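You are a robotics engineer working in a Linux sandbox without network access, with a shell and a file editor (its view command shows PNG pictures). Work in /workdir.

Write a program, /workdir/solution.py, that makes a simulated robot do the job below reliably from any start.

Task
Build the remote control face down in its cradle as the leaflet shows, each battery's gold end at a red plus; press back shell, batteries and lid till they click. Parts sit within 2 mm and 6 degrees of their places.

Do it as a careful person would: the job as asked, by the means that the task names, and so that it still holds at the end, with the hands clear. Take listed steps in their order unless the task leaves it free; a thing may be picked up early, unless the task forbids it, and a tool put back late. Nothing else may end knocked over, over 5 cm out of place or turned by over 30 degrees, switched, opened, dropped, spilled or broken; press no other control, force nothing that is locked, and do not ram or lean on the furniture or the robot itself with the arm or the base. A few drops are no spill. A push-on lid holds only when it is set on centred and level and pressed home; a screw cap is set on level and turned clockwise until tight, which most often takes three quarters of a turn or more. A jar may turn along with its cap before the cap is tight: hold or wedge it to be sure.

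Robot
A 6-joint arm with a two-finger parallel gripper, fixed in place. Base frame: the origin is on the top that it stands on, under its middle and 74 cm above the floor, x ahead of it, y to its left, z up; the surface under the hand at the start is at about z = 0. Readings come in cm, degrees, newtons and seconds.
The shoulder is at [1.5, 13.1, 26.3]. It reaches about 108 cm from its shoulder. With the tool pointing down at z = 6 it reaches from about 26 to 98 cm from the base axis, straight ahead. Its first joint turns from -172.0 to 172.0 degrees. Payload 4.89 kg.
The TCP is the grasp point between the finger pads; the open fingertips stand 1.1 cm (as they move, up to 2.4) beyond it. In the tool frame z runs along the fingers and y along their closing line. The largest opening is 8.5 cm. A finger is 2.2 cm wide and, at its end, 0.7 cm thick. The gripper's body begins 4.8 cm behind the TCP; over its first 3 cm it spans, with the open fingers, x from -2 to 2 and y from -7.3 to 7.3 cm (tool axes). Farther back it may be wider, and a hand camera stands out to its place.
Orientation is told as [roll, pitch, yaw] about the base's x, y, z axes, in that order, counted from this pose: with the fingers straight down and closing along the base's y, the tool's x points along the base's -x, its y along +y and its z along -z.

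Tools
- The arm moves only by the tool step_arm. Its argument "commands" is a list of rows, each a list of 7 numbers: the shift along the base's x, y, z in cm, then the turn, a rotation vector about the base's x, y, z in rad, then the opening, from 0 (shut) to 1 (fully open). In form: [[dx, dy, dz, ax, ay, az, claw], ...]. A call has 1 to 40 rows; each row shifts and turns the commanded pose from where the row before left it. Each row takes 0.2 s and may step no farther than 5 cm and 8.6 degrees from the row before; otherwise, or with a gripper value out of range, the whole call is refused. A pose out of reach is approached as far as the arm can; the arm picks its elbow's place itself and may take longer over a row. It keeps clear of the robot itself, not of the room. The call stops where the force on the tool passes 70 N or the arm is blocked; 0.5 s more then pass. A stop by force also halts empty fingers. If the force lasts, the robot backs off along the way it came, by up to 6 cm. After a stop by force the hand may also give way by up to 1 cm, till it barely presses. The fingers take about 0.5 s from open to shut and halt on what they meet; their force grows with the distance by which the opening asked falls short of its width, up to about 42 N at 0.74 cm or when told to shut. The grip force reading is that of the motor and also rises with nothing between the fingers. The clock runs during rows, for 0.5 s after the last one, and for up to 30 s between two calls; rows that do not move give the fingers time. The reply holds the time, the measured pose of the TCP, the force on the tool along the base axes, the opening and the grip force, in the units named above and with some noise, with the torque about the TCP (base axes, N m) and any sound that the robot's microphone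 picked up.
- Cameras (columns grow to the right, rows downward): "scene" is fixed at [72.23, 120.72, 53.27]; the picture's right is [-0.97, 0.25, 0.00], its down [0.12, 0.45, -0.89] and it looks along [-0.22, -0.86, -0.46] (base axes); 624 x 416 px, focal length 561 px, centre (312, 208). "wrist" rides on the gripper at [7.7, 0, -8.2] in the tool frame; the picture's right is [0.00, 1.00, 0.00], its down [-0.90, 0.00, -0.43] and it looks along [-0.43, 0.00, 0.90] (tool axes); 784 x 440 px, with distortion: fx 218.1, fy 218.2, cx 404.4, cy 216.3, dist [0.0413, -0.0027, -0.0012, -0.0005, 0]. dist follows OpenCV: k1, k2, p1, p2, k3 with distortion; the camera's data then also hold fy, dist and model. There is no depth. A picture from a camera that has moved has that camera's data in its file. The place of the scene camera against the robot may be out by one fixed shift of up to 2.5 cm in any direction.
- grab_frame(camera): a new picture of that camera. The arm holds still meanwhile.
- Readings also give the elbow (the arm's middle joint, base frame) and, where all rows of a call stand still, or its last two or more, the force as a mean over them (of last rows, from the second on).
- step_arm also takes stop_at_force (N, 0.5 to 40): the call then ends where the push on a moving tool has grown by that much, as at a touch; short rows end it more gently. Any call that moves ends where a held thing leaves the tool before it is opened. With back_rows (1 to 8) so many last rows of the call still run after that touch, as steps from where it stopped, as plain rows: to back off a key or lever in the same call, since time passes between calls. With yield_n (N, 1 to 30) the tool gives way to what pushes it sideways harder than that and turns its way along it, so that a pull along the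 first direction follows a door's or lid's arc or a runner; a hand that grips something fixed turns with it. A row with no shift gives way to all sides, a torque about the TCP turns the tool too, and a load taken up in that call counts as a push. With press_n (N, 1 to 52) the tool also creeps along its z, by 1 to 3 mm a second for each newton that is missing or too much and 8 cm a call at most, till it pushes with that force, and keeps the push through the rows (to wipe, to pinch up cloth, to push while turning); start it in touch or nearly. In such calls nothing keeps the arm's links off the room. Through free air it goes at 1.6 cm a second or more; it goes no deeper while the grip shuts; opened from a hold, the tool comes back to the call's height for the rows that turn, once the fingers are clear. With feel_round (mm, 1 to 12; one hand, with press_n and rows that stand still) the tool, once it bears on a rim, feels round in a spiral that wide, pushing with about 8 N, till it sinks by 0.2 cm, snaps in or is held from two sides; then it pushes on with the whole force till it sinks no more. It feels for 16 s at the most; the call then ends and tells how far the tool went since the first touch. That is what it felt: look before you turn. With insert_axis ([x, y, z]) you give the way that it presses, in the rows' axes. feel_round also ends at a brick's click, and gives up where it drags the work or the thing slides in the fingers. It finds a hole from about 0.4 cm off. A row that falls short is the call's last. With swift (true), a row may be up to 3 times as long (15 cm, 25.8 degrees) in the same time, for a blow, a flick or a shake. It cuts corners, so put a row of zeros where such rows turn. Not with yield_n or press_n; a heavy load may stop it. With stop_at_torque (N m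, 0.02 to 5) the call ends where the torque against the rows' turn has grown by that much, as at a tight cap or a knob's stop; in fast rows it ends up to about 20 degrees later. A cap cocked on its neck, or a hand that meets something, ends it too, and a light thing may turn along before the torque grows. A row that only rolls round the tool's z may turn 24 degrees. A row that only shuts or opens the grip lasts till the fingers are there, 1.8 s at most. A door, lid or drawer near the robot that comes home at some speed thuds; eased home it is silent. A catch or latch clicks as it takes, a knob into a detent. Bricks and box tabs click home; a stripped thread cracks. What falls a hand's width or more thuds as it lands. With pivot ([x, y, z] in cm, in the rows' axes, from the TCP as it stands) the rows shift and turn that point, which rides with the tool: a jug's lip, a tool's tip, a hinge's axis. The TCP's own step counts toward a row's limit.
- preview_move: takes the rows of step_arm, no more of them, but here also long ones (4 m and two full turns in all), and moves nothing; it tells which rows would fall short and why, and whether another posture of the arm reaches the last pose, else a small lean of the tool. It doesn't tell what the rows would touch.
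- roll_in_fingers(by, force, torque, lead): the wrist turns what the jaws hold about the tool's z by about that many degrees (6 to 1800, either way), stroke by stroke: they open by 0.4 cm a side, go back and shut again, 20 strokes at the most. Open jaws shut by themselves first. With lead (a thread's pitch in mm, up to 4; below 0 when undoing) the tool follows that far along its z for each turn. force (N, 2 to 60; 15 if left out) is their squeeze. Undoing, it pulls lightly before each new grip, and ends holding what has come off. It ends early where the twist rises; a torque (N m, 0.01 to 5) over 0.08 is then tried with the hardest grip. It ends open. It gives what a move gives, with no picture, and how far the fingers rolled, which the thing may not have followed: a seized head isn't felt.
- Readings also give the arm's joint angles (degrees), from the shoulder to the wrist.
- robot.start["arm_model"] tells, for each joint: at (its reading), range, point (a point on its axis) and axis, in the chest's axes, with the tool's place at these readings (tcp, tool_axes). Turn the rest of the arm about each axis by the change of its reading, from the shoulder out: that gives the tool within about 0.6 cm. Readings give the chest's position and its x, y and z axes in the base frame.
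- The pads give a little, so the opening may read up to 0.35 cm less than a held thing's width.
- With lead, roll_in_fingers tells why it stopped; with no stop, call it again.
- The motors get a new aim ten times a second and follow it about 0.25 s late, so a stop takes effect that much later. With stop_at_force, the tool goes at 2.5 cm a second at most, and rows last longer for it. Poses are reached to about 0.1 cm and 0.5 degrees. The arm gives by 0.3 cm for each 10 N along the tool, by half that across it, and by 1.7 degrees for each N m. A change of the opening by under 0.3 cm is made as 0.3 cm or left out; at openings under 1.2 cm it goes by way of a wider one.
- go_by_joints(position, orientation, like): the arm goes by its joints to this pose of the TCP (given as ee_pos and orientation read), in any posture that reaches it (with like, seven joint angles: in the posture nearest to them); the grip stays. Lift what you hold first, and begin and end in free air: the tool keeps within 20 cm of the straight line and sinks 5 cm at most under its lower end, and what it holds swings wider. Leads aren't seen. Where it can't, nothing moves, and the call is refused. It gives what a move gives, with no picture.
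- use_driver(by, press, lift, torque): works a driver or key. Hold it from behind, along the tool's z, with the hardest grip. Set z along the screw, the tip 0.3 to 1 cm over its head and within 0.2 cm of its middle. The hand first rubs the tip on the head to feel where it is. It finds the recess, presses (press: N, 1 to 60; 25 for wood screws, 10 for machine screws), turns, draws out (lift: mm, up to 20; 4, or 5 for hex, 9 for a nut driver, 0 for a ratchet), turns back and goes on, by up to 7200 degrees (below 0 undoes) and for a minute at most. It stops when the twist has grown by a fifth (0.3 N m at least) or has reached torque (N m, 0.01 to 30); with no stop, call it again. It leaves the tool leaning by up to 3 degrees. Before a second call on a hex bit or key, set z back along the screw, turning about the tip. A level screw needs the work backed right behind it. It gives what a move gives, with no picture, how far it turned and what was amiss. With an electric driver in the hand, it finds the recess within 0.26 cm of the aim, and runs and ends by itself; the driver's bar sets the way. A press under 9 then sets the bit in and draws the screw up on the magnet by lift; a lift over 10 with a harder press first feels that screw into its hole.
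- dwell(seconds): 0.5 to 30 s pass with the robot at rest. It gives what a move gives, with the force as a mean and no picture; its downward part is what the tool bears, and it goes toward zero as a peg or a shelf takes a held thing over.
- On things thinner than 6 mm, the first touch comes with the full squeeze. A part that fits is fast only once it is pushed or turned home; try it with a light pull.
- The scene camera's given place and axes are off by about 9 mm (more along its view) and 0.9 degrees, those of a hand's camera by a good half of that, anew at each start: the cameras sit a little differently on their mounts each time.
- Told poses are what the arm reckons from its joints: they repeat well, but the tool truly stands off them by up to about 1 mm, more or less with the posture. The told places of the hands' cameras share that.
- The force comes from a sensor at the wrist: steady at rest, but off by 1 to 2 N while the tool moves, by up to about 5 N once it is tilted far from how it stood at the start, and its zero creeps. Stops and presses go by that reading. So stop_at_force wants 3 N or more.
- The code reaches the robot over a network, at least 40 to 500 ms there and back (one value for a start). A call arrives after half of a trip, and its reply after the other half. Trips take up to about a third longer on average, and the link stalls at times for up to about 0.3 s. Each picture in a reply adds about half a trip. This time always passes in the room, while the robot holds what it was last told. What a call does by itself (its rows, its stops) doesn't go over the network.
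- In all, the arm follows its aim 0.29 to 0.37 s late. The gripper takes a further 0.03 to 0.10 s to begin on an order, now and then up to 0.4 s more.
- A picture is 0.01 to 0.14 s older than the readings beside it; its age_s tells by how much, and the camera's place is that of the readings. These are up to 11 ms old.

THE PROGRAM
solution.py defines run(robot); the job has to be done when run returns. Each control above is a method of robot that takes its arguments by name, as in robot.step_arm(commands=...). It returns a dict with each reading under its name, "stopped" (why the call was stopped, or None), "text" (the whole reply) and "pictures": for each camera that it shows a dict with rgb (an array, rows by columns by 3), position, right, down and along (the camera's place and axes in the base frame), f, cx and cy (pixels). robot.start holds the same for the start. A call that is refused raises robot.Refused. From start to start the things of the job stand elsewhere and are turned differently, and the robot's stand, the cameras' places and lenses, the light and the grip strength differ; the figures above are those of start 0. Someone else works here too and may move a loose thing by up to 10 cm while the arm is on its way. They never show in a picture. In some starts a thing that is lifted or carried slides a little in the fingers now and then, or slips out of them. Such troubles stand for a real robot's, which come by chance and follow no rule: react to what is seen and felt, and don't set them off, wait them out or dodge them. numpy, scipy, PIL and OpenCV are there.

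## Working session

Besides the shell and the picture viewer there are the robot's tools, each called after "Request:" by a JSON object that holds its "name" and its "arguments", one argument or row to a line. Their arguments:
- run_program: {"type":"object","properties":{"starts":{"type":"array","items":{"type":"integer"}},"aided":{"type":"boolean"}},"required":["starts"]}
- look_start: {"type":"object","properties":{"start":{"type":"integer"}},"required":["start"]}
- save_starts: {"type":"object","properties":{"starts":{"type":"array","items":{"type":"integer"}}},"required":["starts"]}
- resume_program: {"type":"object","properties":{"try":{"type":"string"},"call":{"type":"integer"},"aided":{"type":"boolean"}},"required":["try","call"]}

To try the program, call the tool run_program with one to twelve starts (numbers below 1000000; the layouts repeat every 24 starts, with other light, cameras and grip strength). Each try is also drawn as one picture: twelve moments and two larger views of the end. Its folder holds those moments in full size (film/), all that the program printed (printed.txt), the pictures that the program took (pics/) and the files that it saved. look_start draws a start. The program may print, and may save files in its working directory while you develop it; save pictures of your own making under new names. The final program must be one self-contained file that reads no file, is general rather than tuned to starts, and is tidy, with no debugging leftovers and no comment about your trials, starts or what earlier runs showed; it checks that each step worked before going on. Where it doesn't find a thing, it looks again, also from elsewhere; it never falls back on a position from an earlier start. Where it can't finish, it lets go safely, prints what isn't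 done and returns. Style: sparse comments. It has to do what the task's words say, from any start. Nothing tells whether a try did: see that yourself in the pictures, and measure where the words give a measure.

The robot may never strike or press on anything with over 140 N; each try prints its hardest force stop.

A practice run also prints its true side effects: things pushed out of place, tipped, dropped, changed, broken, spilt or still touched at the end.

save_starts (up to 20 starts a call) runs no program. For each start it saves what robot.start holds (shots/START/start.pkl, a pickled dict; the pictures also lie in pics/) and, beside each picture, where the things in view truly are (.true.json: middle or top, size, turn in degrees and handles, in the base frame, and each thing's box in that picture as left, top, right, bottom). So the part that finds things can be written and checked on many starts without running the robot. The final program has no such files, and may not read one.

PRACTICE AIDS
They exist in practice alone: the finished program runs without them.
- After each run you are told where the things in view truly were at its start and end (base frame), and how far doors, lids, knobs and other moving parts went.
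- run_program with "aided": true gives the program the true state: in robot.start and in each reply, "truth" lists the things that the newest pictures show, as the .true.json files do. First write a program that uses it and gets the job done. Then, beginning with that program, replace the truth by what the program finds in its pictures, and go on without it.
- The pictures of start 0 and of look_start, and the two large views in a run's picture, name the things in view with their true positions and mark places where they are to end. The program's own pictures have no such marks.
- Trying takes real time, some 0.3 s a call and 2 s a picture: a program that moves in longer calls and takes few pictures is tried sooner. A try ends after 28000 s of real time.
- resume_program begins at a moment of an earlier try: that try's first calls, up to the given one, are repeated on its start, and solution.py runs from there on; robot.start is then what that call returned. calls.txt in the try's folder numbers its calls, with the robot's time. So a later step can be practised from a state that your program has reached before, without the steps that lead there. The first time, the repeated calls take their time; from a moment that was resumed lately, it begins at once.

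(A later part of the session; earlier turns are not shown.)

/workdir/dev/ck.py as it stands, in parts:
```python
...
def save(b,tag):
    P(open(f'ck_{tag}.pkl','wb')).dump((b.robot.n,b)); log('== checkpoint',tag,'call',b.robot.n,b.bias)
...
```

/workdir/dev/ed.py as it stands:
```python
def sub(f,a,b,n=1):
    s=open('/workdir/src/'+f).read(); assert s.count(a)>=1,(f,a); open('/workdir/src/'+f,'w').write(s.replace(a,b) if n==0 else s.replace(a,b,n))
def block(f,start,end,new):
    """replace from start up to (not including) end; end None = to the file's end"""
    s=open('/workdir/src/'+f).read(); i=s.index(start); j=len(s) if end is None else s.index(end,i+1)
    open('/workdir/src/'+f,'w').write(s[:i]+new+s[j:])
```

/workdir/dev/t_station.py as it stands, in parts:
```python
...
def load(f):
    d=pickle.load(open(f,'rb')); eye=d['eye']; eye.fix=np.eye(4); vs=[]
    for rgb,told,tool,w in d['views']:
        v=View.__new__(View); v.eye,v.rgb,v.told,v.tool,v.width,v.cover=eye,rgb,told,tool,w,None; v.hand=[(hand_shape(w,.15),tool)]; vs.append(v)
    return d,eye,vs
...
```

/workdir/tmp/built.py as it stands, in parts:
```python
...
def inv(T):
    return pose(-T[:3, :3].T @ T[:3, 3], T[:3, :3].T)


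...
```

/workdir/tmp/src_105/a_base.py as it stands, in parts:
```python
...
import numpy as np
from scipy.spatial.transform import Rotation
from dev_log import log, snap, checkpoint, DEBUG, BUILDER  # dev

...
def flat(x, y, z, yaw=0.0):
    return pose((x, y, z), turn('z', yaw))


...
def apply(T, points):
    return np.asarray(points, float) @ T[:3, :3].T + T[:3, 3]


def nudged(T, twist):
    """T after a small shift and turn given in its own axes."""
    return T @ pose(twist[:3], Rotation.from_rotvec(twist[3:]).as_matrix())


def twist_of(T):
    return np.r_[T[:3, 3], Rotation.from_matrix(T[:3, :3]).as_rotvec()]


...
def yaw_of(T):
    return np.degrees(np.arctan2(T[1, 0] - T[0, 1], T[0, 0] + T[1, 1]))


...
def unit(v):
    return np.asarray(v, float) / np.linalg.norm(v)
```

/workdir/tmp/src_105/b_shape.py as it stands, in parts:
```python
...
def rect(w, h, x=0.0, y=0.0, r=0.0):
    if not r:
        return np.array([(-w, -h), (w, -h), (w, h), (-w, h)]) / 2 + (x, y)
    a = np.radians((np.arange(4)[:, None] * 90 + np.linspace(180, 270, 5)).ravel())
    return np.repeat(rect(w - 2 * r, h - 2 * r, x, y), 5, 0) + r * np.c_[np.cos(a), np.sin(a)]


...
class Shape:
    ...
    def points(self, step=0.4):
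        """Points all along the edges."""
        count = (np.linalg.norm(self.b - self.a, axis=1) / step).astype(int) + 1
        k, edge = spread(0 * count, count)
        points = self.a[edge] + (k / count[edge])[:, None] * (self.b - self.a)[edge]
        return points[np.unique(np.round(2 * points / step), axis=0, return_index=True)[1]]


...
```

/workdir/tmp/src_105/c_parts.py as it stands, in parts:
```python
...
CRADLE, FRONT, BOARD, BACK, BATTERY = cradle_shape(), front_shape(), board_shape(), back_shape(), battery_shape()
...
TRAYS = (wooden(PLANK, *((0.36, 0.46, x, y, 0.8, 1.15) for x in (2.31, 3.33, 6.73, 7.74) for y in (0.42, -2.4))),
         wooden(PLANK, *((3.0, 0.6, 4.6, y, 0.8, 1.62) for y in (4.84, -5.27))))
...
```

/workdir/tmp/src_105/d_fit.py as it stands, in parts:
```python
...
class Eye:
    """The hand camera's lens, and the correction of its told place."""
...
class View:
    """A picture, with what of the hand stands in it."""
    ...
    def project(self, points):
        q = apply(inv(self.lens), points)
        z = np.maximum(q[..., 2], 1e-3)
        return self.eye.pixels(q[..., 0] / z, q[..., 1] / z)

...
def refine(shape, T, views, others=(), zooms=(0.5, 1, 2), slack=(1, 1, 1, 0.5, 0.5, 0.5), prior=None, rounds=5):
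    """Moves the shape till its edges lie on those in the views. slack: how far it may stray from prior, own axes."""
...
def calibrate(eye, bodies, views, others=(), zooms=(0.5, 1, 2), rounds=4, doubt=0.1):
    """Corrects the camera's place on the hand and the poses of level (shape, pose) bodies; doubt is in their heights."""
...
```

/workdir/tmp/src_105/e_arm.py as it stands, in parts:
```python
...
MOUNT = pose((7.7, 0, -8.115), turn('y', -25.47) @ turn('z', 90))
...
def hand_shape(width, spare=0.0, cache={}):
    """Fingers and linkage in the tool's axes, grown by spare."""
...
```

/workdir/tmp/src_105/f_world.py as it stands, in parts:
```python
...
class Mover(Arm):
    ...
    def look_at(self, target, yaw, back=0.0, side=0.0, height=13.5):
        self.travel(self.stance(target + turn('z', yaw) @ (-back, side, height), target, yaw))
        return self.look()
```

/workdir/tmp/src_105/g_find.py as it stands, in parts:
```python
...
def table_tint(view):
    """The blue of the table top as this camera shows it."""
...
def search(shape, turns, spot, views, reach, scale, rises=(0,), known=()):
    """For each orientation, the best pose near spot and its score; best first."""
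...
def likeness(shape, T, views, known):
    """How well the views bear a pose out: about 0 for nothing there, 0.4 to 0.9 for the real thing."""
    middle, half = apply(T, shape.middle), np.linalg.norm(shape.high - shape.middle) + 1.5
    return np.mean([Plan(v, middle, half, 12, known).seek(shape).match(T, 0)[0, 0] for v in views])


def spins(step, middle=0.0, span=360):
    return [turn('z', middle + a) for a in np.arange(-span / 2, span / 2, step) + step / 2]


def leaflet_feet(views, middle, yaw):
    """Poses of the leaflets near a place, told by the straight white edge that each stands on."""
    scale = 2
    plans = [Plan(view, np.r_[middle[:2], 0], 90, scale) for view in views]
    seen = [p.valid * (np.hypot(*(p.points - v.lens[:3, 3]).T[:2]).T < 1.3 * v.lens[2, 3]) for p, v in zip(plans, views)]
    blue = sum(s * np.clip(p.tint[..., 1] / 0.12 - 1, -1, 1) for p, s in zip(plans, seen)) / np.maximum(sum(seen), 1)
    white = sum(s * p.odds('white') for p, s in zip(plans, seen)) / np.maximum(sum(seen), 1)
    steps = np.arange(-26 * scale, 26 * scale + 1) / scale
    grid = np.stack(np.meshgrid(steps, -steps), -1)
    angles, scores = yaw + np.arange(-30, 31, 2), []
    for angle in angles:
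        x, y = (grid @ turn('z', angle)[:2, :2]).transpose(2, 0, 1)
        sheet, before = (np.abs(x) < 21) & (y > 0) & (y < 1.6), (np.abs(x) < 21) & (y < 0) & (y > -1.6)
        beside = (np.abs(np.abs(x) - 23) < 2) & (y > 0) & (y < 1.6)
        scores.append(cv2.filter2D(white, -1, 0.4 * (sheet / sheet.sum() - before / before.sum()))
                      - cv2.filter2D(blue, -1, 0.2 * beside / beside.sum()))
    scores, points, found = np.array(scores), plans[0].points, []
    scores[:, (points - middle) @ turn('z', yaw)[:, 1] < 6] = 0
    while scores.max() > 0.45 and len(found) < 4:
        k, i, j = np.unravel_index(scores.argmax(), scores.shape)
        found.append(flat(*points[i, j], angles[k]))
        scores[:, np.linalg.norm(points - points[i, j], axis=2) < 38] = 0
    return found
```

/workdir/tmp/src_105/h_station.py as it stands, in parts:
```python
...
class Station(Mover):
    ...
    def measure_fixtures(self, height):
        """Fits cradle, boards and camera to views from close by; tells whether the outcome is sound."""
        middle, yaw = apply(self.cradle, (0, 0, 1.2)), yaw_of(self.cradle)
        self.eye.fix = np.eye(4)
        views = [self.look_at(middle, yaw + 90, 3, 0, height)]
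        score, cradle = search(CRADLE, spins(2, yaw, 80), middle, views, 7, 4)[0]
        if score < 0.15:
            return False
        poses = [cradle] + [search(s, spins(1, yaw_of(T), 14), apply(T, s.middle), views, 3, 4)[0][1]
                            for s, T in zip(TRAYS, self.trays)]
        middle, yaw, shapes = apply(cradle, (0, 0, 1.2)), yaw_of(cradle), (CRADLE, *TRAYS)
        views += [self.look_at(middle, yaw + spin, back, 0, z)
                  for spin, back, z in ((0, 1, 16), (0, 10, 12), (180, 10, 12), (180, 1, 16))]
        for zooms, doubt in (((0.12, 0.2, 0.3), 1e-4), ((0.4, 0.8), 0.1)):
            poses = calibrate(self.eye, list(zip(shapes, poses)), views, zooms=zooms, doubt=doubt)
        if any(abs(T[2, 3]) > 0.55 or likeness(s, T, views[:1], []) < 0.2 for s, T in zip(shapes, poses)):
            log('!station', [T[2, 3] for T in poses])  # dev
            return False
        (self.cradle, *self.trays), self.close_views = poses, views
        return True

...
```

```bash
cd /workdir; ls runs/105_start254 runs/105_start254/pics | head -60; cat dev/t_station.py
```

```text
runs/105_start254:
calls.txt
film
film.png
pics
printed.txt
solution.py

runs/105_start254/pics:
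000_scene.json
000_scene.png
000_wrist.json
000_wrist.png
004_wrist.json
004_wrist.png
006_wrist.json
006_wrist.png
009_wrist.json
009_wrist.png
011_wrist.json
011_wrist.png
014_wrist.json
014_wrist.png
017_wrist.json
017_wrist.png
019_wrist.json
019_wrist.png
022_wrist.json
022_wrist.png
024_wrist.json
024_wrist.png
027_wrist.json
027_wrist.png
030_wrist.json
030_wrist.png
032_wrist.json
032_wrist.png
035_wrist.json
035_wrist.png
037_wrist.json
037_wrist.png
040_wrist.json
040_wrist.png
043_wrist.json
043_wrist.png
045_wrist.json
045_wrist.png
import sys; sys.path[:0]=['/workdir/src','/workdir/dev']
from ck import *
import time, copy
def load(f):
    d=pickle.load(open(f,'rb')); eye=d['eye']; eye.fix=np.eye(4); vs=[]
    for rgb,told,tool,w in d['views']:
        v=View.__new__(View); v.eye,v.rgb,v.told,v.tool,v.width,v.cover=eye,rgb,told,tool,w,None; v.hand=[(hand_shape(w,.15),tool)]; vs.append(v)
    return d,eye,vs
def proc(eye,vs,A,B,mode):
    x,y,_=A[:3,3]-B[:3,3]; yaw=np.degrees(np.arctan2(y,x))
    middle=np.r_[(A[:2,3]+B[:2,3])/2,1.2]
    score,cradle=search(CRADLE,spins(2,yaw,80),middle,vs[:1],7,4)[0]
    trays=[search(s,spins(1,yaw_of(T),14),apply(T,s.middle),vs[:1],3,4)[0] for s,T in zip(TRAYS,(A,B))]
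    sc=[score]+[t[0] for t in trays]; trays=[t[1] for t in trays]
    fx=lambda:[(CRADLE,cradle),*zip(TRAYS,trays)]
    if mode>=1: cradle,*trays=calibrate(eye,fx(),vs,zooms=(0.12,0.2,0.3),doubt=1e-4)
    cradle,*trays=calibrate(eye,[(s,flat(*T[:2,3],0,yaw_of(T))) for s,T in fx()],vs,zooms=(0.2,0.4,0.8) if mode==0 else (0.4,0.8))
    return sc,cradle,trays
if __name__=='__main__':
  mode=int(sys.argv[1]); files=sorted(glob.glob('/workdir/tmp/st/*.pkl'))
  if len(sys.argv)>2:
    if '/' in sys.argv[2]: a,b=map(int,sys.argv[2].split('/')); files=files[a::b]
    else: files=[f for f in files if any(k in f for k in sys.argv[2:])]
  for f in files:
    d,eye,vs=load(f); S=int(f.split('start')[-1][:-4]); rng=np.random.default_rng(S)
    tr=d['true'][2] if d['true'] else d['first'][2]
    A,B=[flat(*(T[:2,3]+rng.uniform(-1.5,1.5,2)),0,yaw_of(T)+rng.uniform(-3,3)) for T in tr]
    t=time.time(); sc,c,trays=proc(eye,vs,A,B,mode); t=time.time()-t
    lk=[likeness(s,T,vs[:1],[]) for s,T in [(CRADLE,c),*zip(TRAYS,trays)]]
    e,dc=(twist_of(inv(d['true'][0])@eye.fix)*(1,1,1,57,57,57),inv(d['true'][1])@c) if d['true'] else (np.zeros(6),np.eye(4))
    bad=np.abs(e[:3]).max()>.3 or np.abs(e[3:]).max()>.5 or abs(yaw_of(dc))>1 or abs(c[2,3])>.25 or max(abs(t[2,3]+.15) for t in trays)>.3
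    print('BAD' if bad else 'ok ',f[-16:-4],'L%d'%(S%24),e.round(1),dc[:2,3].round(2),round(yaw_of(dc),1),np.round([c[2,3],trays[0][2,3],trays[1][2,3]],2),np.round(sc,2),np.round(lk,2),'%.0fs'%t,flush=True)
```

View /workdir/runs/105_start254/film.png

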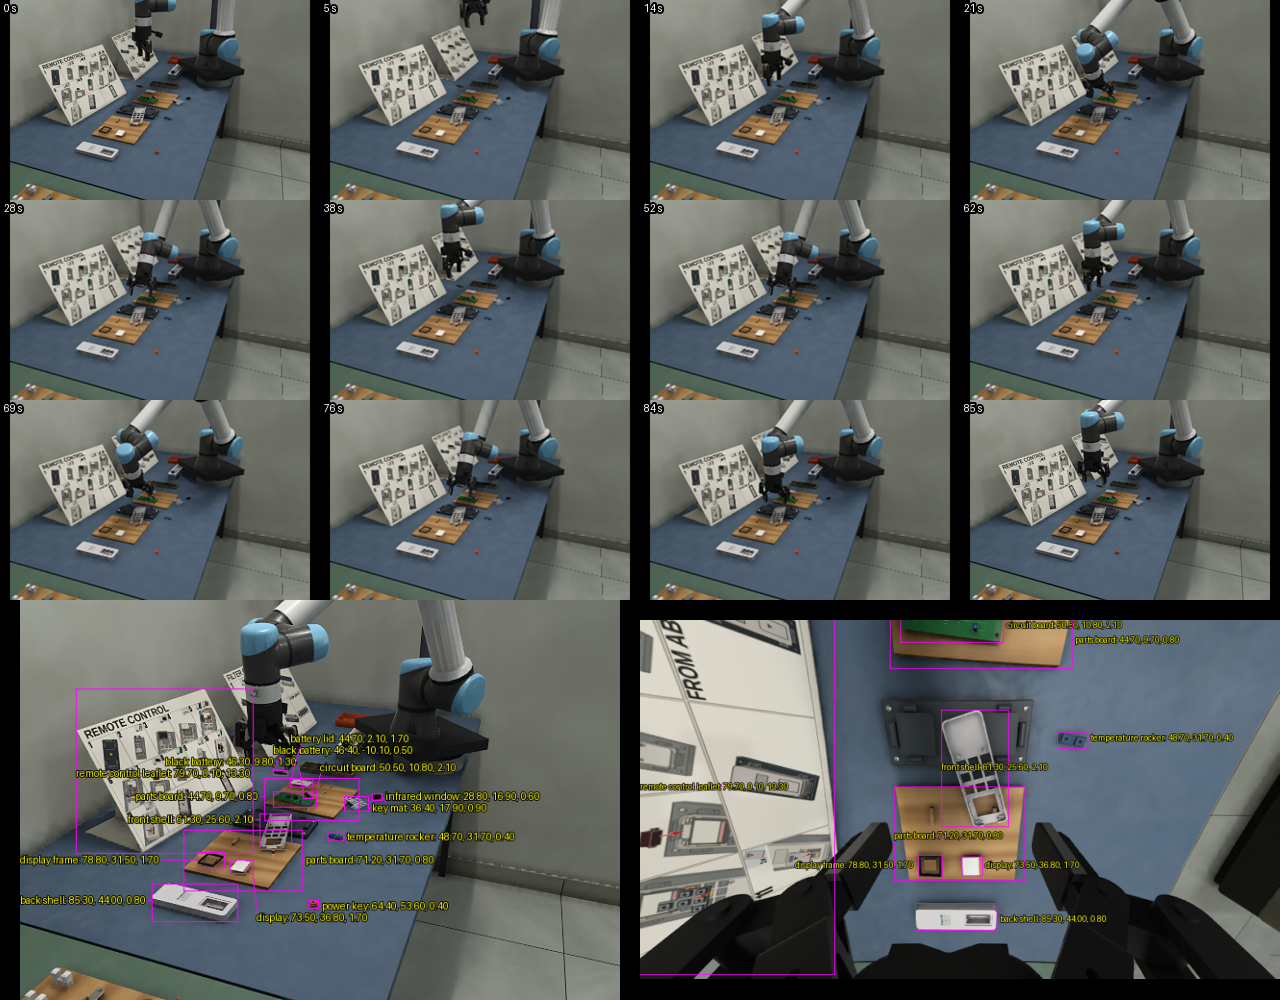

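```bash
cd /workdir; cat runs/105_start254/pics/011_wrist.json; cat > dev/replay.py <<'E'
"""Views from a run's pics folder."""
import sys; sys.path[:0]=['/workdir/src','/workdir/dev']
from ck import *
import json
from PIL import Image
def pic(f):
    d=json.load(open(f[:-4]+'.json')); d['rgb']=np.array(Image.open(f).convert('RGB')); return d
def views(run,lo=0,hi=9999,w=8.5):
    fs=sorted(glob.glob(f'/workdir/runs/{run}/pics/*_wrist.png'),key=lambda f:int(os.path.basename(f).split('_')[0])); eye=Eye(pic(fs[0])); out={}
    for f in fs:
        n=int(os.path.basename(f).split('_')[0])
        if lo<=n<=hi:
            v=View(eye,pic(f)); v.tool=v.told@inv(MOUNT); v.width=w; v.hand=[(hand_shape(w,.15),v.tool)]; out[n]=v
    eye.table=table_tint(View(eye,pic(fs[1])))
    return eye,out
E
cat > tmp/t254.py <<'E'
import sys; sys.path[:0]=['/workdir/dev']
from replay import *
eye,V=views('105_start254')
for n,v in V.items(): print(n,v.told[:3,3].round(1))
ks=list(V)[-15:]
A=flat(44.7,9.7,0,-139); B=flat(71.2,31.7,0,-135)
for r in range(3):
    vs=[V[k] for k in ks[5*r:5*r+5]]; eye.fix=np.eye(4)
    yaw=np.degrees(np.arctan2(*(A-B)[1::-1,3])); middle=np.r_[(A+B)[:2,3]/2,1.2]
    score,cradle=search(CRADLE,spins(2,yaw,80),middle,vs[:1],7,4)[0]
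    poses=[cradle]+[search(s,spins(1,yaw_of(T),14),apply(T,s.middle),vs[:1],3,4)[0][1] for s,T in zip(TRAYS,(A,B))]
    print(score,cradle[:3,3],yaw_of(cradle)); shapes=(CRADLE,*TRAYS)
    for zooms,doubt in (((0.12,0.2,0.3),1e-4),((0.4,0.8),0.1)):
        poses=calibrate(eye,list(zip(shapes,poses)),vs,zooms=zooms,doubt=doubt)
        print(twist_of(eye.fix).round(3),[(T[:3,3].round(2),round(yaw_of(T),1),round(likeness(s,T,vs[:1],[]),2)) for s,T in zip(shapes,poses)])
E
python3 tmp/t254.py
```

```text
{"position": [59.07, 21.56, 17.18], "right": [0.7088, -0.7054, -0.0006], "down": [-0.6622, -0.6659, 0.3436], "along": [-0.2428, -0.2431, -0.9391], "f": 218.1, "cx": 404.4, "cy": 216.3, "fy": 218.2, "dist": [0.0413, -0.0027, -0.0012, -0.0005, 0], "model": "radial", "age_s": 0.033}0 [44.6 12.2 33.9]
4 [46.6 24.1 51.1]
6 [ 50. -16.  51.]
9 [55.4 24.7 25.1]
11 [59.1 21.6 17.2]
14 [65.3 27.8 13.1]
17 [50.9 13.5 13.1]
19 [57.2 19.7 17.2]
22 [55.3 24.6 29.2]
24 [58.9 21.6 17.3]
27 [65.2 27.9 13.2]
30 [50.9 13.5 13.2]
32 [57.2 19.8 17.2]
35 [55.3 24.5 22.2]
37 [59.  21.2 17.3]
40 [65.2 27.6 13.2]
43 [50.9 13.2 13.2]
45 [57.2 19.5 17.2]
0.25681183 [58.2   20.7    0.115] -135.3009265165257
[ 0.511 -0.446  0.309 -0.041 -0.011  0.007] [(array([58.96, 20.46,  0.12]), np.float64(-132.2), np.float32(0.1)), (array([44.14, 10.12,  0.  ]), np.float64(-139.8), np.float32(0.7)), (array([70.83, 32.04, -0.  ]), np.float64(-134.8), np.float32(0.69))]
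[ 0.36  -0.013  0.175 -0.033 -0.007  0.009] [(array([59.06, 20.38,  0.5 ]), np.float64(-132.2), np.float32(0.13)), (array([44.17, 10.04,  0.12]), np.float64(-139.5), np.float32(0.7)), (array([70.87, 31.94,  0.42]), np.float64(-135.3), np.float32(0.72))]
0.24346553 [58.2   20.7    0.115] -135.3009265165257
[ 0.461 -0.582  0.343 -0.044 -0.008  0.001] [(array([58.92, 20.51,  0.12]), np.float64(-131.8), np.float32(0.07)), (array([44.31,  9.99, -0.  ]), np.float64(-139.4), np.float32(0.71)), (array([70.79, 31.96,  0.  ]), np.float64(-134.7), np.float32(0.7))]
[ 0.337 -0.249  0.208 -0.041 -0.009  0.017] [(array([59.02, 20.42,  0.41]), np.float64(-133.0), np.float32(0.08)), (array([4.419e+01, 1.003e+01, 3.000e-02]), np.float64(-140.1), np.float32(0.71)), (array([71.02, 31.65,  0.37]), np.float64(-135.9), np.float32(0.7))]
0.26691115 [58.2   20.7    0.115] -135.3009265165257
[ 0.547 -0.342  0.37  -0.038 -0.023  0.028] [(array([59.02, 20.46,  0.12]), np.float64(-134.2), np.float32(0.13)), (array([43.71, 10.45, -0.  ]), np.float64(-141.6), np.float32(0.66)), (array([70.92, 31.63,  0.  ]), np.float64(-136.5), np.float32(0.63))]
[ 0.344  0.1    0.27  -0.026 -0.007  0.013] [(array([59.13, 20.45,  0.48]), np.float64(-133.2), np.float32(0.16)), (array([4.404e+01, 1.013e+01, 2.000e-02]), np.float64(-139.8), np.float32(0.67)), (array([70.88, 31.92,  0.39]), np.float64(-135.5), np.float32(0.67))]
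```

```bash
cd /workdir; cat src/dev_log.py; cat >> tmp/t254.py <<'E'
    if r==0:
        ims=[]
        for v in vs:
            im=cv2.resize(v.rgb,None,fx=2,fy=2,interpolation=cv2.INTER_CUBIC)
            for s,T in zip(shapes,poses):
                u,w=v.project(apply(T,s.points(.15)))
                for x,y in zip(u,w):
                    if abs(x)<2000 and abs(y)<2000: cv2.circle(im,(int(2*x+.5),int(2*y+.5)),0,(255,0,255),-1)
            ims.append(im[100:700,400:1200])
        Image.fromarray(np.vstack([np.hstack(ims[:2]),np.hstack(ims[2:4])])).save('tmp/s.png'); break
E
python3 tmp/t254.py >/dev/null
```

```text
import numpy as np, cv2, os
COUNT=[0]
def log(*a):
    from a_base import yaw_of,tilt_of
    def f(x):
        if isinstance(x,np.ndarray) and x.shape==(4,4): return '(%.2f %.2f %.2f y%.1f t%.1f)'%(*x[:3,3],yaw_of(x),tilt_of(x))
        if isinstance(x,(np.ndarray,list,tuple)): return '['+' '.join(f(v) for v in x)+']'
        if isinstance(x,(float,np.floating)): return '%.2f'%x
        return str(x)
    with open('log.txt','a') as o: o.write(' '.join(f(x) for x in a).replace('-0.00','0.00').replace(' 0.',' .').replace('-0.','-.').replace('[0.','[.').replace('(0.','(.')+'\n')
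def snap(view,bodies,tag=''):
    from d_fit import Patch,apply
    pts=apply(bodies[0][1],bodies[0][0].corners); r=np.linalg.norm(np.ptp(pts,axis=0))
    z=float(np.clip(16/r,1.2,4)); pt=Patch(view,pts,z,50); t,_=pt.draw(bodies)
    im,_=view.sample(*view.eye.pixels(pt.x,pt.y)); im=np.clip(im[:,:,::-1],0,255).astype(np.uint8)
    e=np.zeros(t.shape,bool); e[:-1,:-1]=(t[1:,:-1]!=t[:-1,:-1])|(t[:-1,1:]!=t[:-1,:-1])
    o=im.copy(); o[e]=(.5*o[e]+.5*np.array([255,0,255])).astype(np.uint8)
    COUNT[0]+=1; cv2.imwrite('snap%03d.jpg'%COUNT[0],np.hstack([im,o]),[1,92]); log('  snap',COUNT[0])
HOOK=[]
def checkpoint(b,tag):
    for h in HOOK: h(b,str(tag).replace(' ','_'))
DEBUG=[]
BUILDER=[]
```

View /workdir/tmp/s.png

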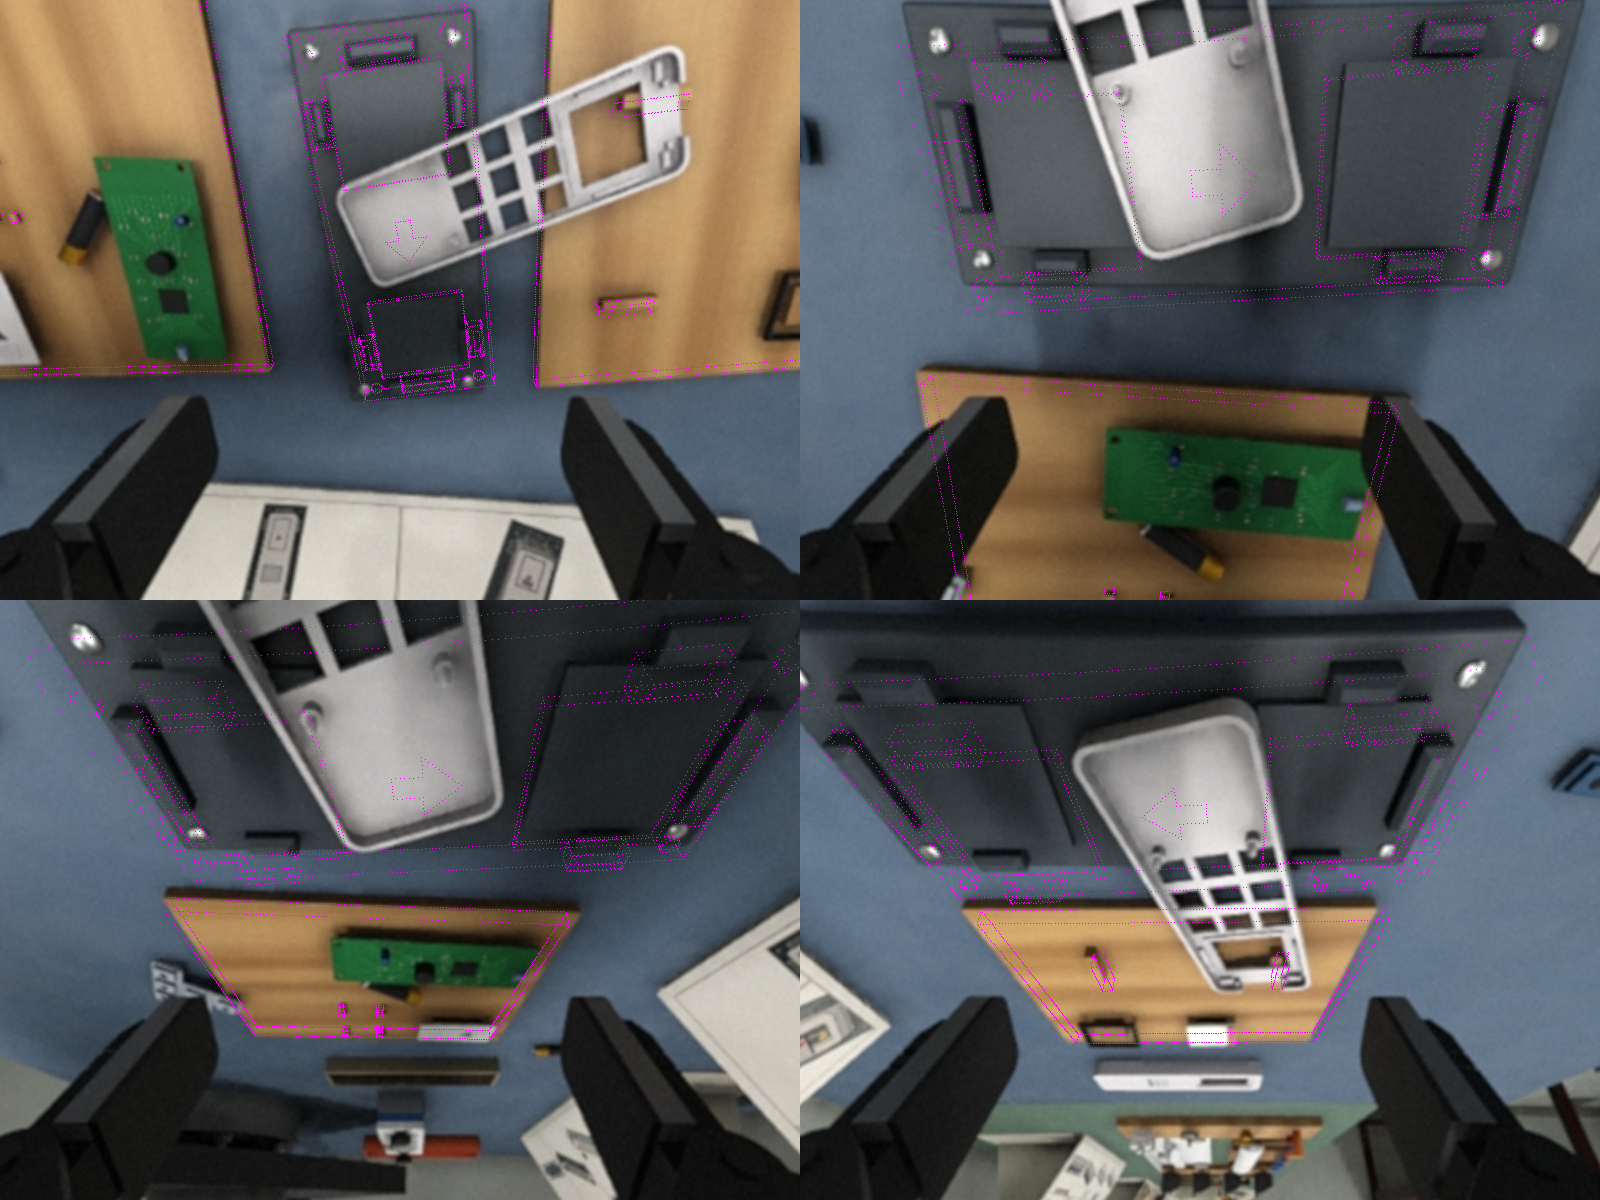

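```bash
cd /workdir; ls tmp/st | wc -l; cat > tmp/t254b.py <<'E'
import sys; sys.path[:0]=['/workdir/dev']
from replay import *
from scipy.optimize import least_squares
np.set_printoptions(suppress=True,linewidth=160)
def rough(eye,poses,views,verbose=False):
    shapes=(CRADLE,*TRAYS)
    cradle=poses[0]; points=np.c_[rect(8,19),np.full(4,1.2)]
    found=[search(CRADLE,spins(2,yaw_of(cradle),14),apply(cradle,CRADLE.middle),[v],4.5,4)[0] for v in views]
    if verbose: print([(round(float(s),2),T[:2,3].round(1),round(yaw_of(T))) for s,T in found])
    def rays(lens,T):
        q=apply(inv(lens)@T,points); return q/np.linalg.norm(q,axis=1,keepdims=True)
    def errors(x):
        fix,T=nudged(np.eye(4),x[:6]),cradle@flat(*x[6:8],0,x[8])
        return np.r_[np.ravel([rays(v.told@fix,T)-rays(v.told,P) for v,(_,P) in zip(views,found)])*50,x[:6]/((.6,.6,.7)+(.015,)*3)]
    x=least_squares(errors,np.zeros(9),loss='soft_l1').x
    eye.fix=nudged(np.eye(4),x[:6]); return cradle@flat(*x[6:8],0,x[8])
if __name__=='__main__':
  eye,V=views('105_start254')
  ks=list(V)[-15:]
  A=flat(44.7,9.7,0,-139); B=flat(71.2,31.7,0,-135)
  for r in range(3):
    vs=[V[k] for k in ks[5*r:5*r+5]]; eye.fix=np.eye(4)
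    yaw=np.degrees(np.arctan2(*(A-B)[1::-1,3])); middle=np.r_[(A+B)[:2,3]/2,1.2]
    score,cradle=search(CRADLE,spins(2,yaw,80),middle,vs[:1],7,4)[0]
    cradle=rough(eye,[cradle],vs,True); print(twist_of(eye.fix).round(3),cradle[:3,3],yaw_of(cradle))
    poses=[cradle]+[search(s,spins(1,yaw_of(T),14),apply(T,s.middle),vs[:1],3,4)[0][1] for s,T in zip(TRAYS,(A,B))]
    shapes=(CRADLE,*TRAYS)
    for zooms,doubt in (((0.12,0.2,0.3),1e-4),((0.4,0.8),0.1)):
        poses=calibrate(eye,list(zip(shapes,poses)),vs,zooms=zooms,doubt=doubt)
        print(twist_of(eye.fix).round(3),[(T[:3,3].round(2),round(float(yaw_of(T)),1),round(float(likeness(s,T,vs[:1],[])),2)) for s,T in zip(shapes,poses)])
E
python3 tmp/t254b.py
```

```text
96
[(0.26, array([58.2, 20.7]), -135), (0.27, array([60., 21.]), -135), (0.21, array([60.2, 21.4]), -135), (0.31, array([58.4, 18.4]), -135), (0.26, array([58.7, 18.7]), -135)]
[ 0.322  0.959  0.87  -0.006  0.002  0.003] [59.32646597 19.88756076  0.115     ] -135.43031988462297
[ 0.632  1.088  0.984 -0.002 -0.01   0.003] [(array([59.37, 19.91,  0.11]), -135.0, 0.31), (array([44.68,  9.68, -0.  ]), -139.0, 0.76), (array([71.33, 31.74, -0.  ]), -135.2, 0.76)]
[ 0.624  0.876  1.008 -0.006 -0.009  0.004] [(array([59.37, 19.91, -0.02]), -135.1, 0.3), (array([44.68,  9.78, -0.13]), -138.9, 0.77), (array([71.32, 31.8 , -0.15]), -135.2, 0.77)]
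[(0.24, array([58.2, 20.7]), -135), (0.27, array([60., 21.]), -135), (0.21, array([60.2, 21.4]), -135), (0.31, array([58.4, 18.4]), -135), (0.27, array([58.7, 18.7]), -135)]
[ 0.329  0.963  0.881 -0.006  0.001  0.002] [59.32601328 19.88724606  0.115     ] -135.4281456405016
[ 0.627  1.137  1.019  0.001 -0.01   0.005] [(array([59.37, 19.93,  0.11]), -135.1, 0.29), (array([44.66,  9.71, -0.  ]), -139.1, 0.75), (array([71.35, 31.76, -0.  ]), -135.1, 0.76)]
[ 0.624  0.849  1.062 -0.006 -0.009  0.004] [(array([59.36, 19.92, -0.07]), -135.2, 0.29), (array([44.67,  9.8 , -0.18]), -138.9, 0.77), (array([71.3 , 31.81, -0.21]), -135.2, 0.77)]
[(0.27, array([58.2, 20.7]), -135), (0.26, array([59.7, 21.2]), -135), (0.22, array([60.2, 21.4]), -135), (0.31, array([58.4, 18.4]), -135), (0.28, array([58.7, 18.7]), -135)]
[ 0.376  0.972  0.868 -0.005  0.003  0.002] [59.28222292 19.95389511  0.115     ] -135.35131911444685
[ 0.622  1.106  0.999 -0.    -0.009  0.001] [(array([59.37, 19.93,  0.11]), -134.9, 0.33), (array([44.7 ,  9.71, -0.  ]), -139.0, 0.67), (array([71.31, 31.74, -0.  ]), -135.1, 0.68)]
[ 0.635  0.869  1.042 -0.005 -0.01   0.004] [(array([59.36, 19.92, -0.04]), -135.2, 0.33), (array([44.67,  9.77, -0.18]), -138.9, 0.7), (array([71.32, 31.79, -0.22]), -135.3, 0.69)]
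```

```bash
cd /workdir; export OMP_NUM_THREADS=1 OPENBLAS_NUM_THREADS=1; PYTHONPATH=dev python3 - <<'E'
from ed import *
sub('a_base.py' if False else 'src/a_base.py',"from scipy.spatial.transform import Rotation\n","from scipy.optimize import least_squares\nfrom scipy.spatial.transform import Rotation\n")
E
cat dev/ed.py; head -10 src/a_base.py
```

```text
def sub(f,a,b,n=1):
    s=open('/workdir/src/'+f).read(); assert s.count(a)>=1,(f,a); open('/workdir/src/'+f,'w').write(s.replace(a,b) if n==0 else s.replace(a,b,n))
def block(f,start,end,new):
    """replace from start up to (not including) end; end None = to the file's end"""
    s=open('/workdir/src/'+f).read(); i=s.index(start); j=len(s) if end is None else s.index(end,i+1)
    open('/workdir/src/'+f,'w').write(s[:i]+new+s[j:])
"""Builds the remote control in its cradle. Lengths in cm, poses as 4x4 matrices."""
from contextlib import suppress
from functools import cache
from itertools import islice

import cv2
import numpy as np
from scipy.spatial.transform import Rotation
from dev_log import log, snap, checkpoint, DEBUG, BUILDER  # dev
Traceback (most recent call last):
  File "<stdin>", line 2, in <module>
  File "/workdir/dev/ed.py", line 2, in sub
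    s=open('/workdir/src/'+f).read(); assert s.count(a)>=1,(f,a); open('/workdir/src/'+f,'w').write(s.replace(a,b) if n==0 else s.replace(a,b,n))
      ~~~~^^^^^^^^^^^^^^^^^^^
FileNotFoundError: [Errno 2] No such file or directory: '/workdir/src/src/a_base.py'
```

```bash
cd /workdir; export OMP_NUM_THREADS=1 OPENBLAS_NUM_THREADS=1; PYTHONPATH=dev python3 - <<'E'
from ed import *
sub('a_base.py',"from scipy.spatial.transform import Rotation\n","from scipy.optimize import least_squares\nfrom scipy.spatial.transform import Rotation\n")
sub('g_find.py',"def leaflet_feet(",'''def reconcile(eye, cradle, views):
    """Sets the camera roughly right, so that all views show the cradle at one place; gives that place."""
    found = [search(CRADLE, spins(2, yaw_of(cradle), 14), apply(cradle, CRADLE.middle), [v], 6, 4)[0][1] for v in views]

    def rays(lens, T):
        return np.array([unit(apply(inv(lens) @ T, (x, y, 1.2))) for x, y in rect(8, 19)])

    def unpack(x):
        return nudged(np.eye(4), x[:6] * np.repeat((0.7, 0.015), 3)), cradle @ flat(*x[6:8], 0, x[8])

    def errors(x):
        fix, T = unpack(x)
        return np.r_[50 * np.ravel([rays(v.told @ fix, T) - rays(v.lens, P) for v, P in zip(views, found)]), x[:6]]

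    eye.fix, cradle = unpack(least_squares(errors, np.zeros(9), loss='soft_l1').x)
    return cradle


def leaflet_feet(''')
block('h_station.py',"        poses = [cradle] + [search(s","        for zooms, doubt in",'''        middle, yaw, shapes = apply(cradle, (0, 0, 1.2)), yaw_of(cradle), (CRADLE, *TRAYS)
        views += [self.look_at(middle, yaw + spin, back, 0, z)
                  for spin, back, z in ((0, 1, 16), (0, 10, 12), (180, 10, 12), (180, 1, 16))]
        poses = [reconcile(self.eye, cradle, views)]
        poses += [search(s, spins(1, yaw_of(T), 14), apply(T, s.middle), views[:1], 4.5, 4)[0][1]
                  for s, T in zip(TRAYS, self.trays)]
''')
E
cat > dev/t_station2.py <<'E'
import sys; sys.path[:0]=['/workdir/src','/workdir/dev']
from t_station import *
np.set_printoptions(suppress=True,linewidth=200)
a,b=map(int,sys.argv[1].split('/')); amp=float(sys.argv[2])
for f in sorted(glob.glob('/workdir/tmp/st/*.pkl'))[a::b]:
    d,eye,vs=load(f); S=int(f.split('start')[-1][:-4]); rng=np.random.default_rng(S)
    if not d['true']: continue
    fix=d['true'][0]
    if amp:
        want=nudged(np.eye(4),amp*np.r_[rng.normal(size=3)*(.6,.6,.8),rng.normal(size=3)*.012])
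        for v in vs: v.told=v.told@fix@inv(want)
        fix=want
    A,B=[flat(*(T[:2,3]+rng.uniform(-2.5,2.5,2)),0,yaw_of(T)+rng.uniform(-3,3)) for T in d['true'][2]]
    t=time.time(); x,y,_=A[:3,3]-B[:3,3]; yaw=np.degrees(np.arctan2(y,x)); middle=np.r_[(A[:2,3]+B[:2,3])/2,1.2]
    score,cradle=search(CRADLE,spins(2,yaw,80),middle,vs[:1],7,4)[0]
    poses=[reconcile(eye,cradle,vs)]; r=twist_of(inv(fix)@eye.fix)*(1,1,1,57,57,57)
    poses+=[search(s,spins(1,yaw_of(T),14),apply(T,s.middle),vs[:1],4.5,4)[0][1] for s,T in zip(TRAYS,(A,B))]
    shapes=(CRADLE,*TRAYS)
    for zooms,doubt in (((0.12,0.2,0.3),1e-4),((0.4,0.8),0.1)): poses=calibrate(eye,list(zip(shapes,poses)),vs,zooms=zooms,doubt=doubt)
    c,*trays=poses; t=time.time()-t
    lk=[likeness(s,T,vs[:1],[]) for s,T in zip(shapes,poses)]
    e,dc=twist_of(inv(fix)@eye.fix)*(1,1,1,57,57,57),inv(d['true'][1])@c
    bad=np.abs(e[:3]).max()>.3 or np.abs(e[3:]).max()>.5 or abs(yaw_of(dc))>1 or abs(c[2,3])>.25 or max(abs(t[2,3]+.15) for t in trays)>.3 or min(lk)<.22
    print('BAD' if bad else 'ok ',f[-16:-4],'L%d'%(S%24),(twist_of(fix)*(1,1,1,57,57,57)).round(1),r.round(1),e.round(1),dc[:2,3].round(2),round(yaw_of(dc),1),np.round([T[2,3] for T in poses],2),round(score,2),np.round(lk,2),'%.0fs'%t,flush=True)
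E
(timeout 560 python3 dev/t_station2.py 0/2 1 > tmp/a.txt 2>&1 & timeout 560 python3 dev/t_station2.py 1/2 1 > tmp/b.txt 2>&1; wait); cat tmp/a.txt tmp/b.txt | grep -c "^ok"; cat tmp/a.txt tmp/b.txt | grep -v "^ok" | cut -c1-230; head -4 tmp/a.txt
```

```text
93
ok  053_start104 L8 [ 0.3  0.3 -0.5 -0.   0.   0. ] [ 0.  -0.2  0.6 -0.1  0.2  0. ] [-0.   0.1  0.1  0.3  0.1 -0.2] [0.03 0.01] 0.2 [-0.04 -0.16 -0.18] 0.52 [0.63 0.8  0.85] 3s
ok  /053_start81 L9 [ 0.3  0.5 -0.6  0.3  0.8  0. ] [ 0.1 -0.3  0.8 -0.6 -0.5 -0.2] [-0.   0.   0.1  0.2  0.2 -0.2] [-0.02  0.04] 0.2 [-0.04 -0.17 -0.21] 0.57 [0.63 0.78 0.74] 3s
ok  /053_start84 L12 [-0.9 -0.2 -1.9  0.7 -0.8 -0.1] [-0.1 -0.5  1.3 -0.4  0.5  0.1] [-0.   0.   0.1  0.1  0.2 -0.3] [-0.01  0.01] 0.1 [-0.   -0.16 -0.11] 0.45 [0.62 0.71 0.91] 3s
ok  /053_start86 L14 [-1.  -0.2  0.5  0.5 -0.6  0.3] [-0.   0.2 -0.5 -0.3  0.3 -0.4] [-0.   0.   0.1  0.2  0.  -0. ] [ 0.03 -0.02] 0.1 [-0.09 -0.24 -0.21] 0.26 [0.35 0.77 0.76] 3s
```

View /workdir/runs/105_start258/film.png

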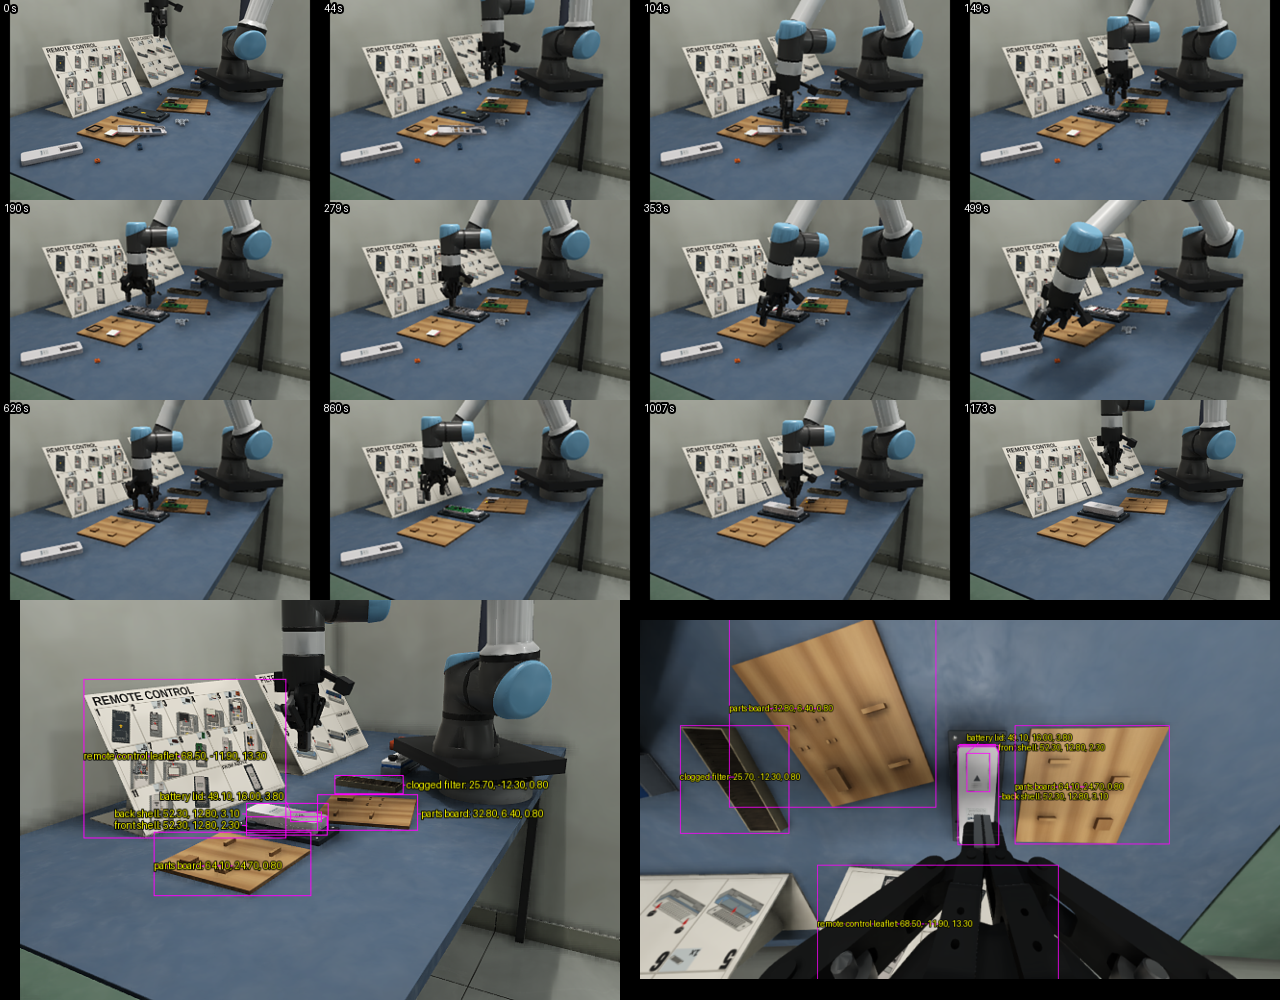

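```bash
cd /workdir; cat dev/peek.py; python3 - <<'E'
import json,glob,os,numpy as np
calls=[l.split() for l in open('runs/105_start258/calls.txt') if l[0].isdigit()]
g=[c for c in calls if c[-1]=='grab_frame']
fs=sorted(glob.glob('runs/105_start258/pics/*_wrist.json'),key=lambda f:int(os.path.basename(f).split('_')[0]))[1:]
print(len(g),len(fs))
prev=None
for c,f in zip(g,fs):
    d=json.load(open(f)); p=np.array(d['position']); a=np.array(d['along']); hit=p+a*(2-p[2])/a[2]
    near=np.linalg.norm(hit[:2]-(52.3,12.8))<11
    if near!=prev: print('\n' if True else '', 'C' if near else 'far',hit[:2].round(),end=' ')
    prev=near
    if int(c[0])>330: print(c[0]+'/'+os.path.basename(f).split('_')[0],end=' ')
E
```

```text
import numpy as np
def run(robot):
    r=robot.start; print('at',r.get('ee_pos'),r.get('ft_force'),r.get('width'))
    out=robot.grab_frame(camera='wrist'); T={t['name']:t for t in out['truth']}
    T.update({t['name']:t for t in robot.grab_frame(camera='scene')['truth']})
    print(' | '.join('%s %s t%s'%(t['name'].split()[-1],t['centre'],t['tilt']) for t in T.values() if t['name'] in('front shell','key mat','circuit board','infrared window','display')))
199 199

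 C [52.  9.] 
 far [ 43. -30.] 
 C [53.  9.] 
 far [81. 21.] 
 C [45. 20.] 
 far [64.  1.] 
 C [56. 23.] 
 far [61. 25.] 
 C [53. 12.] 
 far [71. 18.] 
 C [55.  8.] 
 far [65. 23.] 
 C [55.  8.] 
 far [59. 31.] 
 C [52. 12.] 
 far [26. 21.] 
 C [44. 20.] 
 far [64.  1.] 
 C [51.  9.] 
 far [41. 17.] 
 C [47. 22.] 
 far [50. 27.] 
 C [54. 14.] 332/372 334/374 336/376 
 far [26. 21.] 342/382 344/384 346/386 348/389 350/391 352/393 355/396 357/398 359/400 361/402 377/419 379/421 381/423 383/425 385/428 387/430 389/432 391/434 393/436 395/438 
 C [57.  6.] 404/447 414/458 
 far [62.  6.] 416/460 
 C [62. 12.] 418/462 
 far [37.  2.] 424/468 426/470 
 C [45. 10.] 428/472 
 far [39. 13.] 430/474 432/477 434/479 436/481 
 C [52. 13.] 443/488 457/502 459/504 461/506 463/509 465/511 
 far [62.  3.] 467/513 469/515 471/517 473/519 475/521 477/523 479/525 481/527 
 C [51. 14.] 488/535 499/546 501/548 503/550 510/557 
 far [ 38. -23.] 512/559 514/561 516/563 518/566 520/568 522/570 524/572 
 C [48. 16.] 537/585 545/593 547/595 549/597 555/604 557/606 559/608 566/615 568/617 570/619 
 far [37. -3.] 577/626 579/628 581/630 583/633 585/635 587/637 589/639 
 C [50. 16.] 596/646 604/654 606/656 
 far [45. 21.] 608/658 615/665 617/667 619/670 621/672 623/674 625/676 
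 C [48. 17.] 634/685 640/691 642/693 644/695 
```

```bash
cd /workdir; export OMP_NUM_THREADS=1 OPENBLAS_NUM_THREADS=1; cat > tmp/t258.py <<'E'
import sys; sys.path[:0]=['/workdir/dev']
from replay import *
np.set_printoptions(suppress=True,linewidth=160,precision=2)
eye,V=views('105_start258'); ks=list(V)
C=flat(52.28,12.78,0,-135)
st=[k for k in ks if k<25][3:8]; print(st)
vs=[V[k] for k in st]; C=reconcile(eye,C,vs); C,=calibrate(eye,[(CRADLE,flat(*C[:2,3],0,yaw_of(C)))],vs,zooms=(.3,.6,1.2),doubt=1e-4); print(twist_of(eye.fix),C[:3,3])
def fit(g,shape,z):
    vs=[V[k] for k in g]; F=C@flat(0,0,1.6+z); others=[]
    if shape is FRONT and g[0]>490: others=[(BOARD,F@flat(0,1.75,.65))]
    F=refine(shape,F,vs,[(CRADLE,C)]+others,(.6,1.2,2)); c=refine(CRADLE,C,vs,[(shape,F)],(.6,1.2,2))
    D=inv(c)@F; t=twist_of(D); print(g,'front' if shape is FRONT else 'back',t[:3]-(0,0,1.6+z),t[3:]*57.3,'abs',round(F[2,3]-1.6-z,2),round(c[2,3],2))
for g in ((372,374,376),(458,460,462),(502,504,506),(509,511,513)): fit(g,FRONT,0)
for g in ((546,548,550),):fit(g,BACK,.69)
for g in ((593,595,597),(604,606,608),(615,617,619),(654,656,658),(691,693,695)): fit(g,BACK,.58)
E
python3 tmp/t258.py
```

```text
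[9, 11, 14, 17, 19]
[-0.71  0.48 -0.49  0.01 -0.01 -0.01] [52.22 12.75 -0.  ]
(372, 374, 376) front [-0.01  0.01 -0.15] [-0.27  0.33 -0.05] abs -0.14 0.01
(458, 460, 462) front [-0.03 -0.01 -0.17] [-0.19  0.09  0.14] abs -0.14 0.03
(502, 504, 506) front [-0.03  0.01 -0.2 ] [-0.75  0.77  0.31] abs -0.14 0.06
(509, 511, 513) front [-0.03 -0.04 -0.29] [-0.1   2.19  0.24] abs -0.17 0.13
(546, 548, 550) back [-0.07 -0.07 -0.05] [ 0.35 -1.    0.38] abs -0.03 0.03
(593, 595, 597) back [-0.08  0.07  0.13] [ 0.81 -0.7   0.24] abs 0.11 -0.02
(604, 606, 608) back [-0.05  0.08  0.16] [ 1.06 -0.22  0.14] abs 0.11 -0.05
(615, 617, 619) back [-0.05  0.04  0.13] [ 0.81 -0.87  0.13] abs 0.15 0.02
(654, 656, 658) back [0.03 0.08 0.04] [0.14 1.73 0.43] abs 0.11 0.07
(691, 693, 695) back [-0.05  0.07  0.11] [ 0.72 -0.39  0.22] abs 0.12 0.02
```

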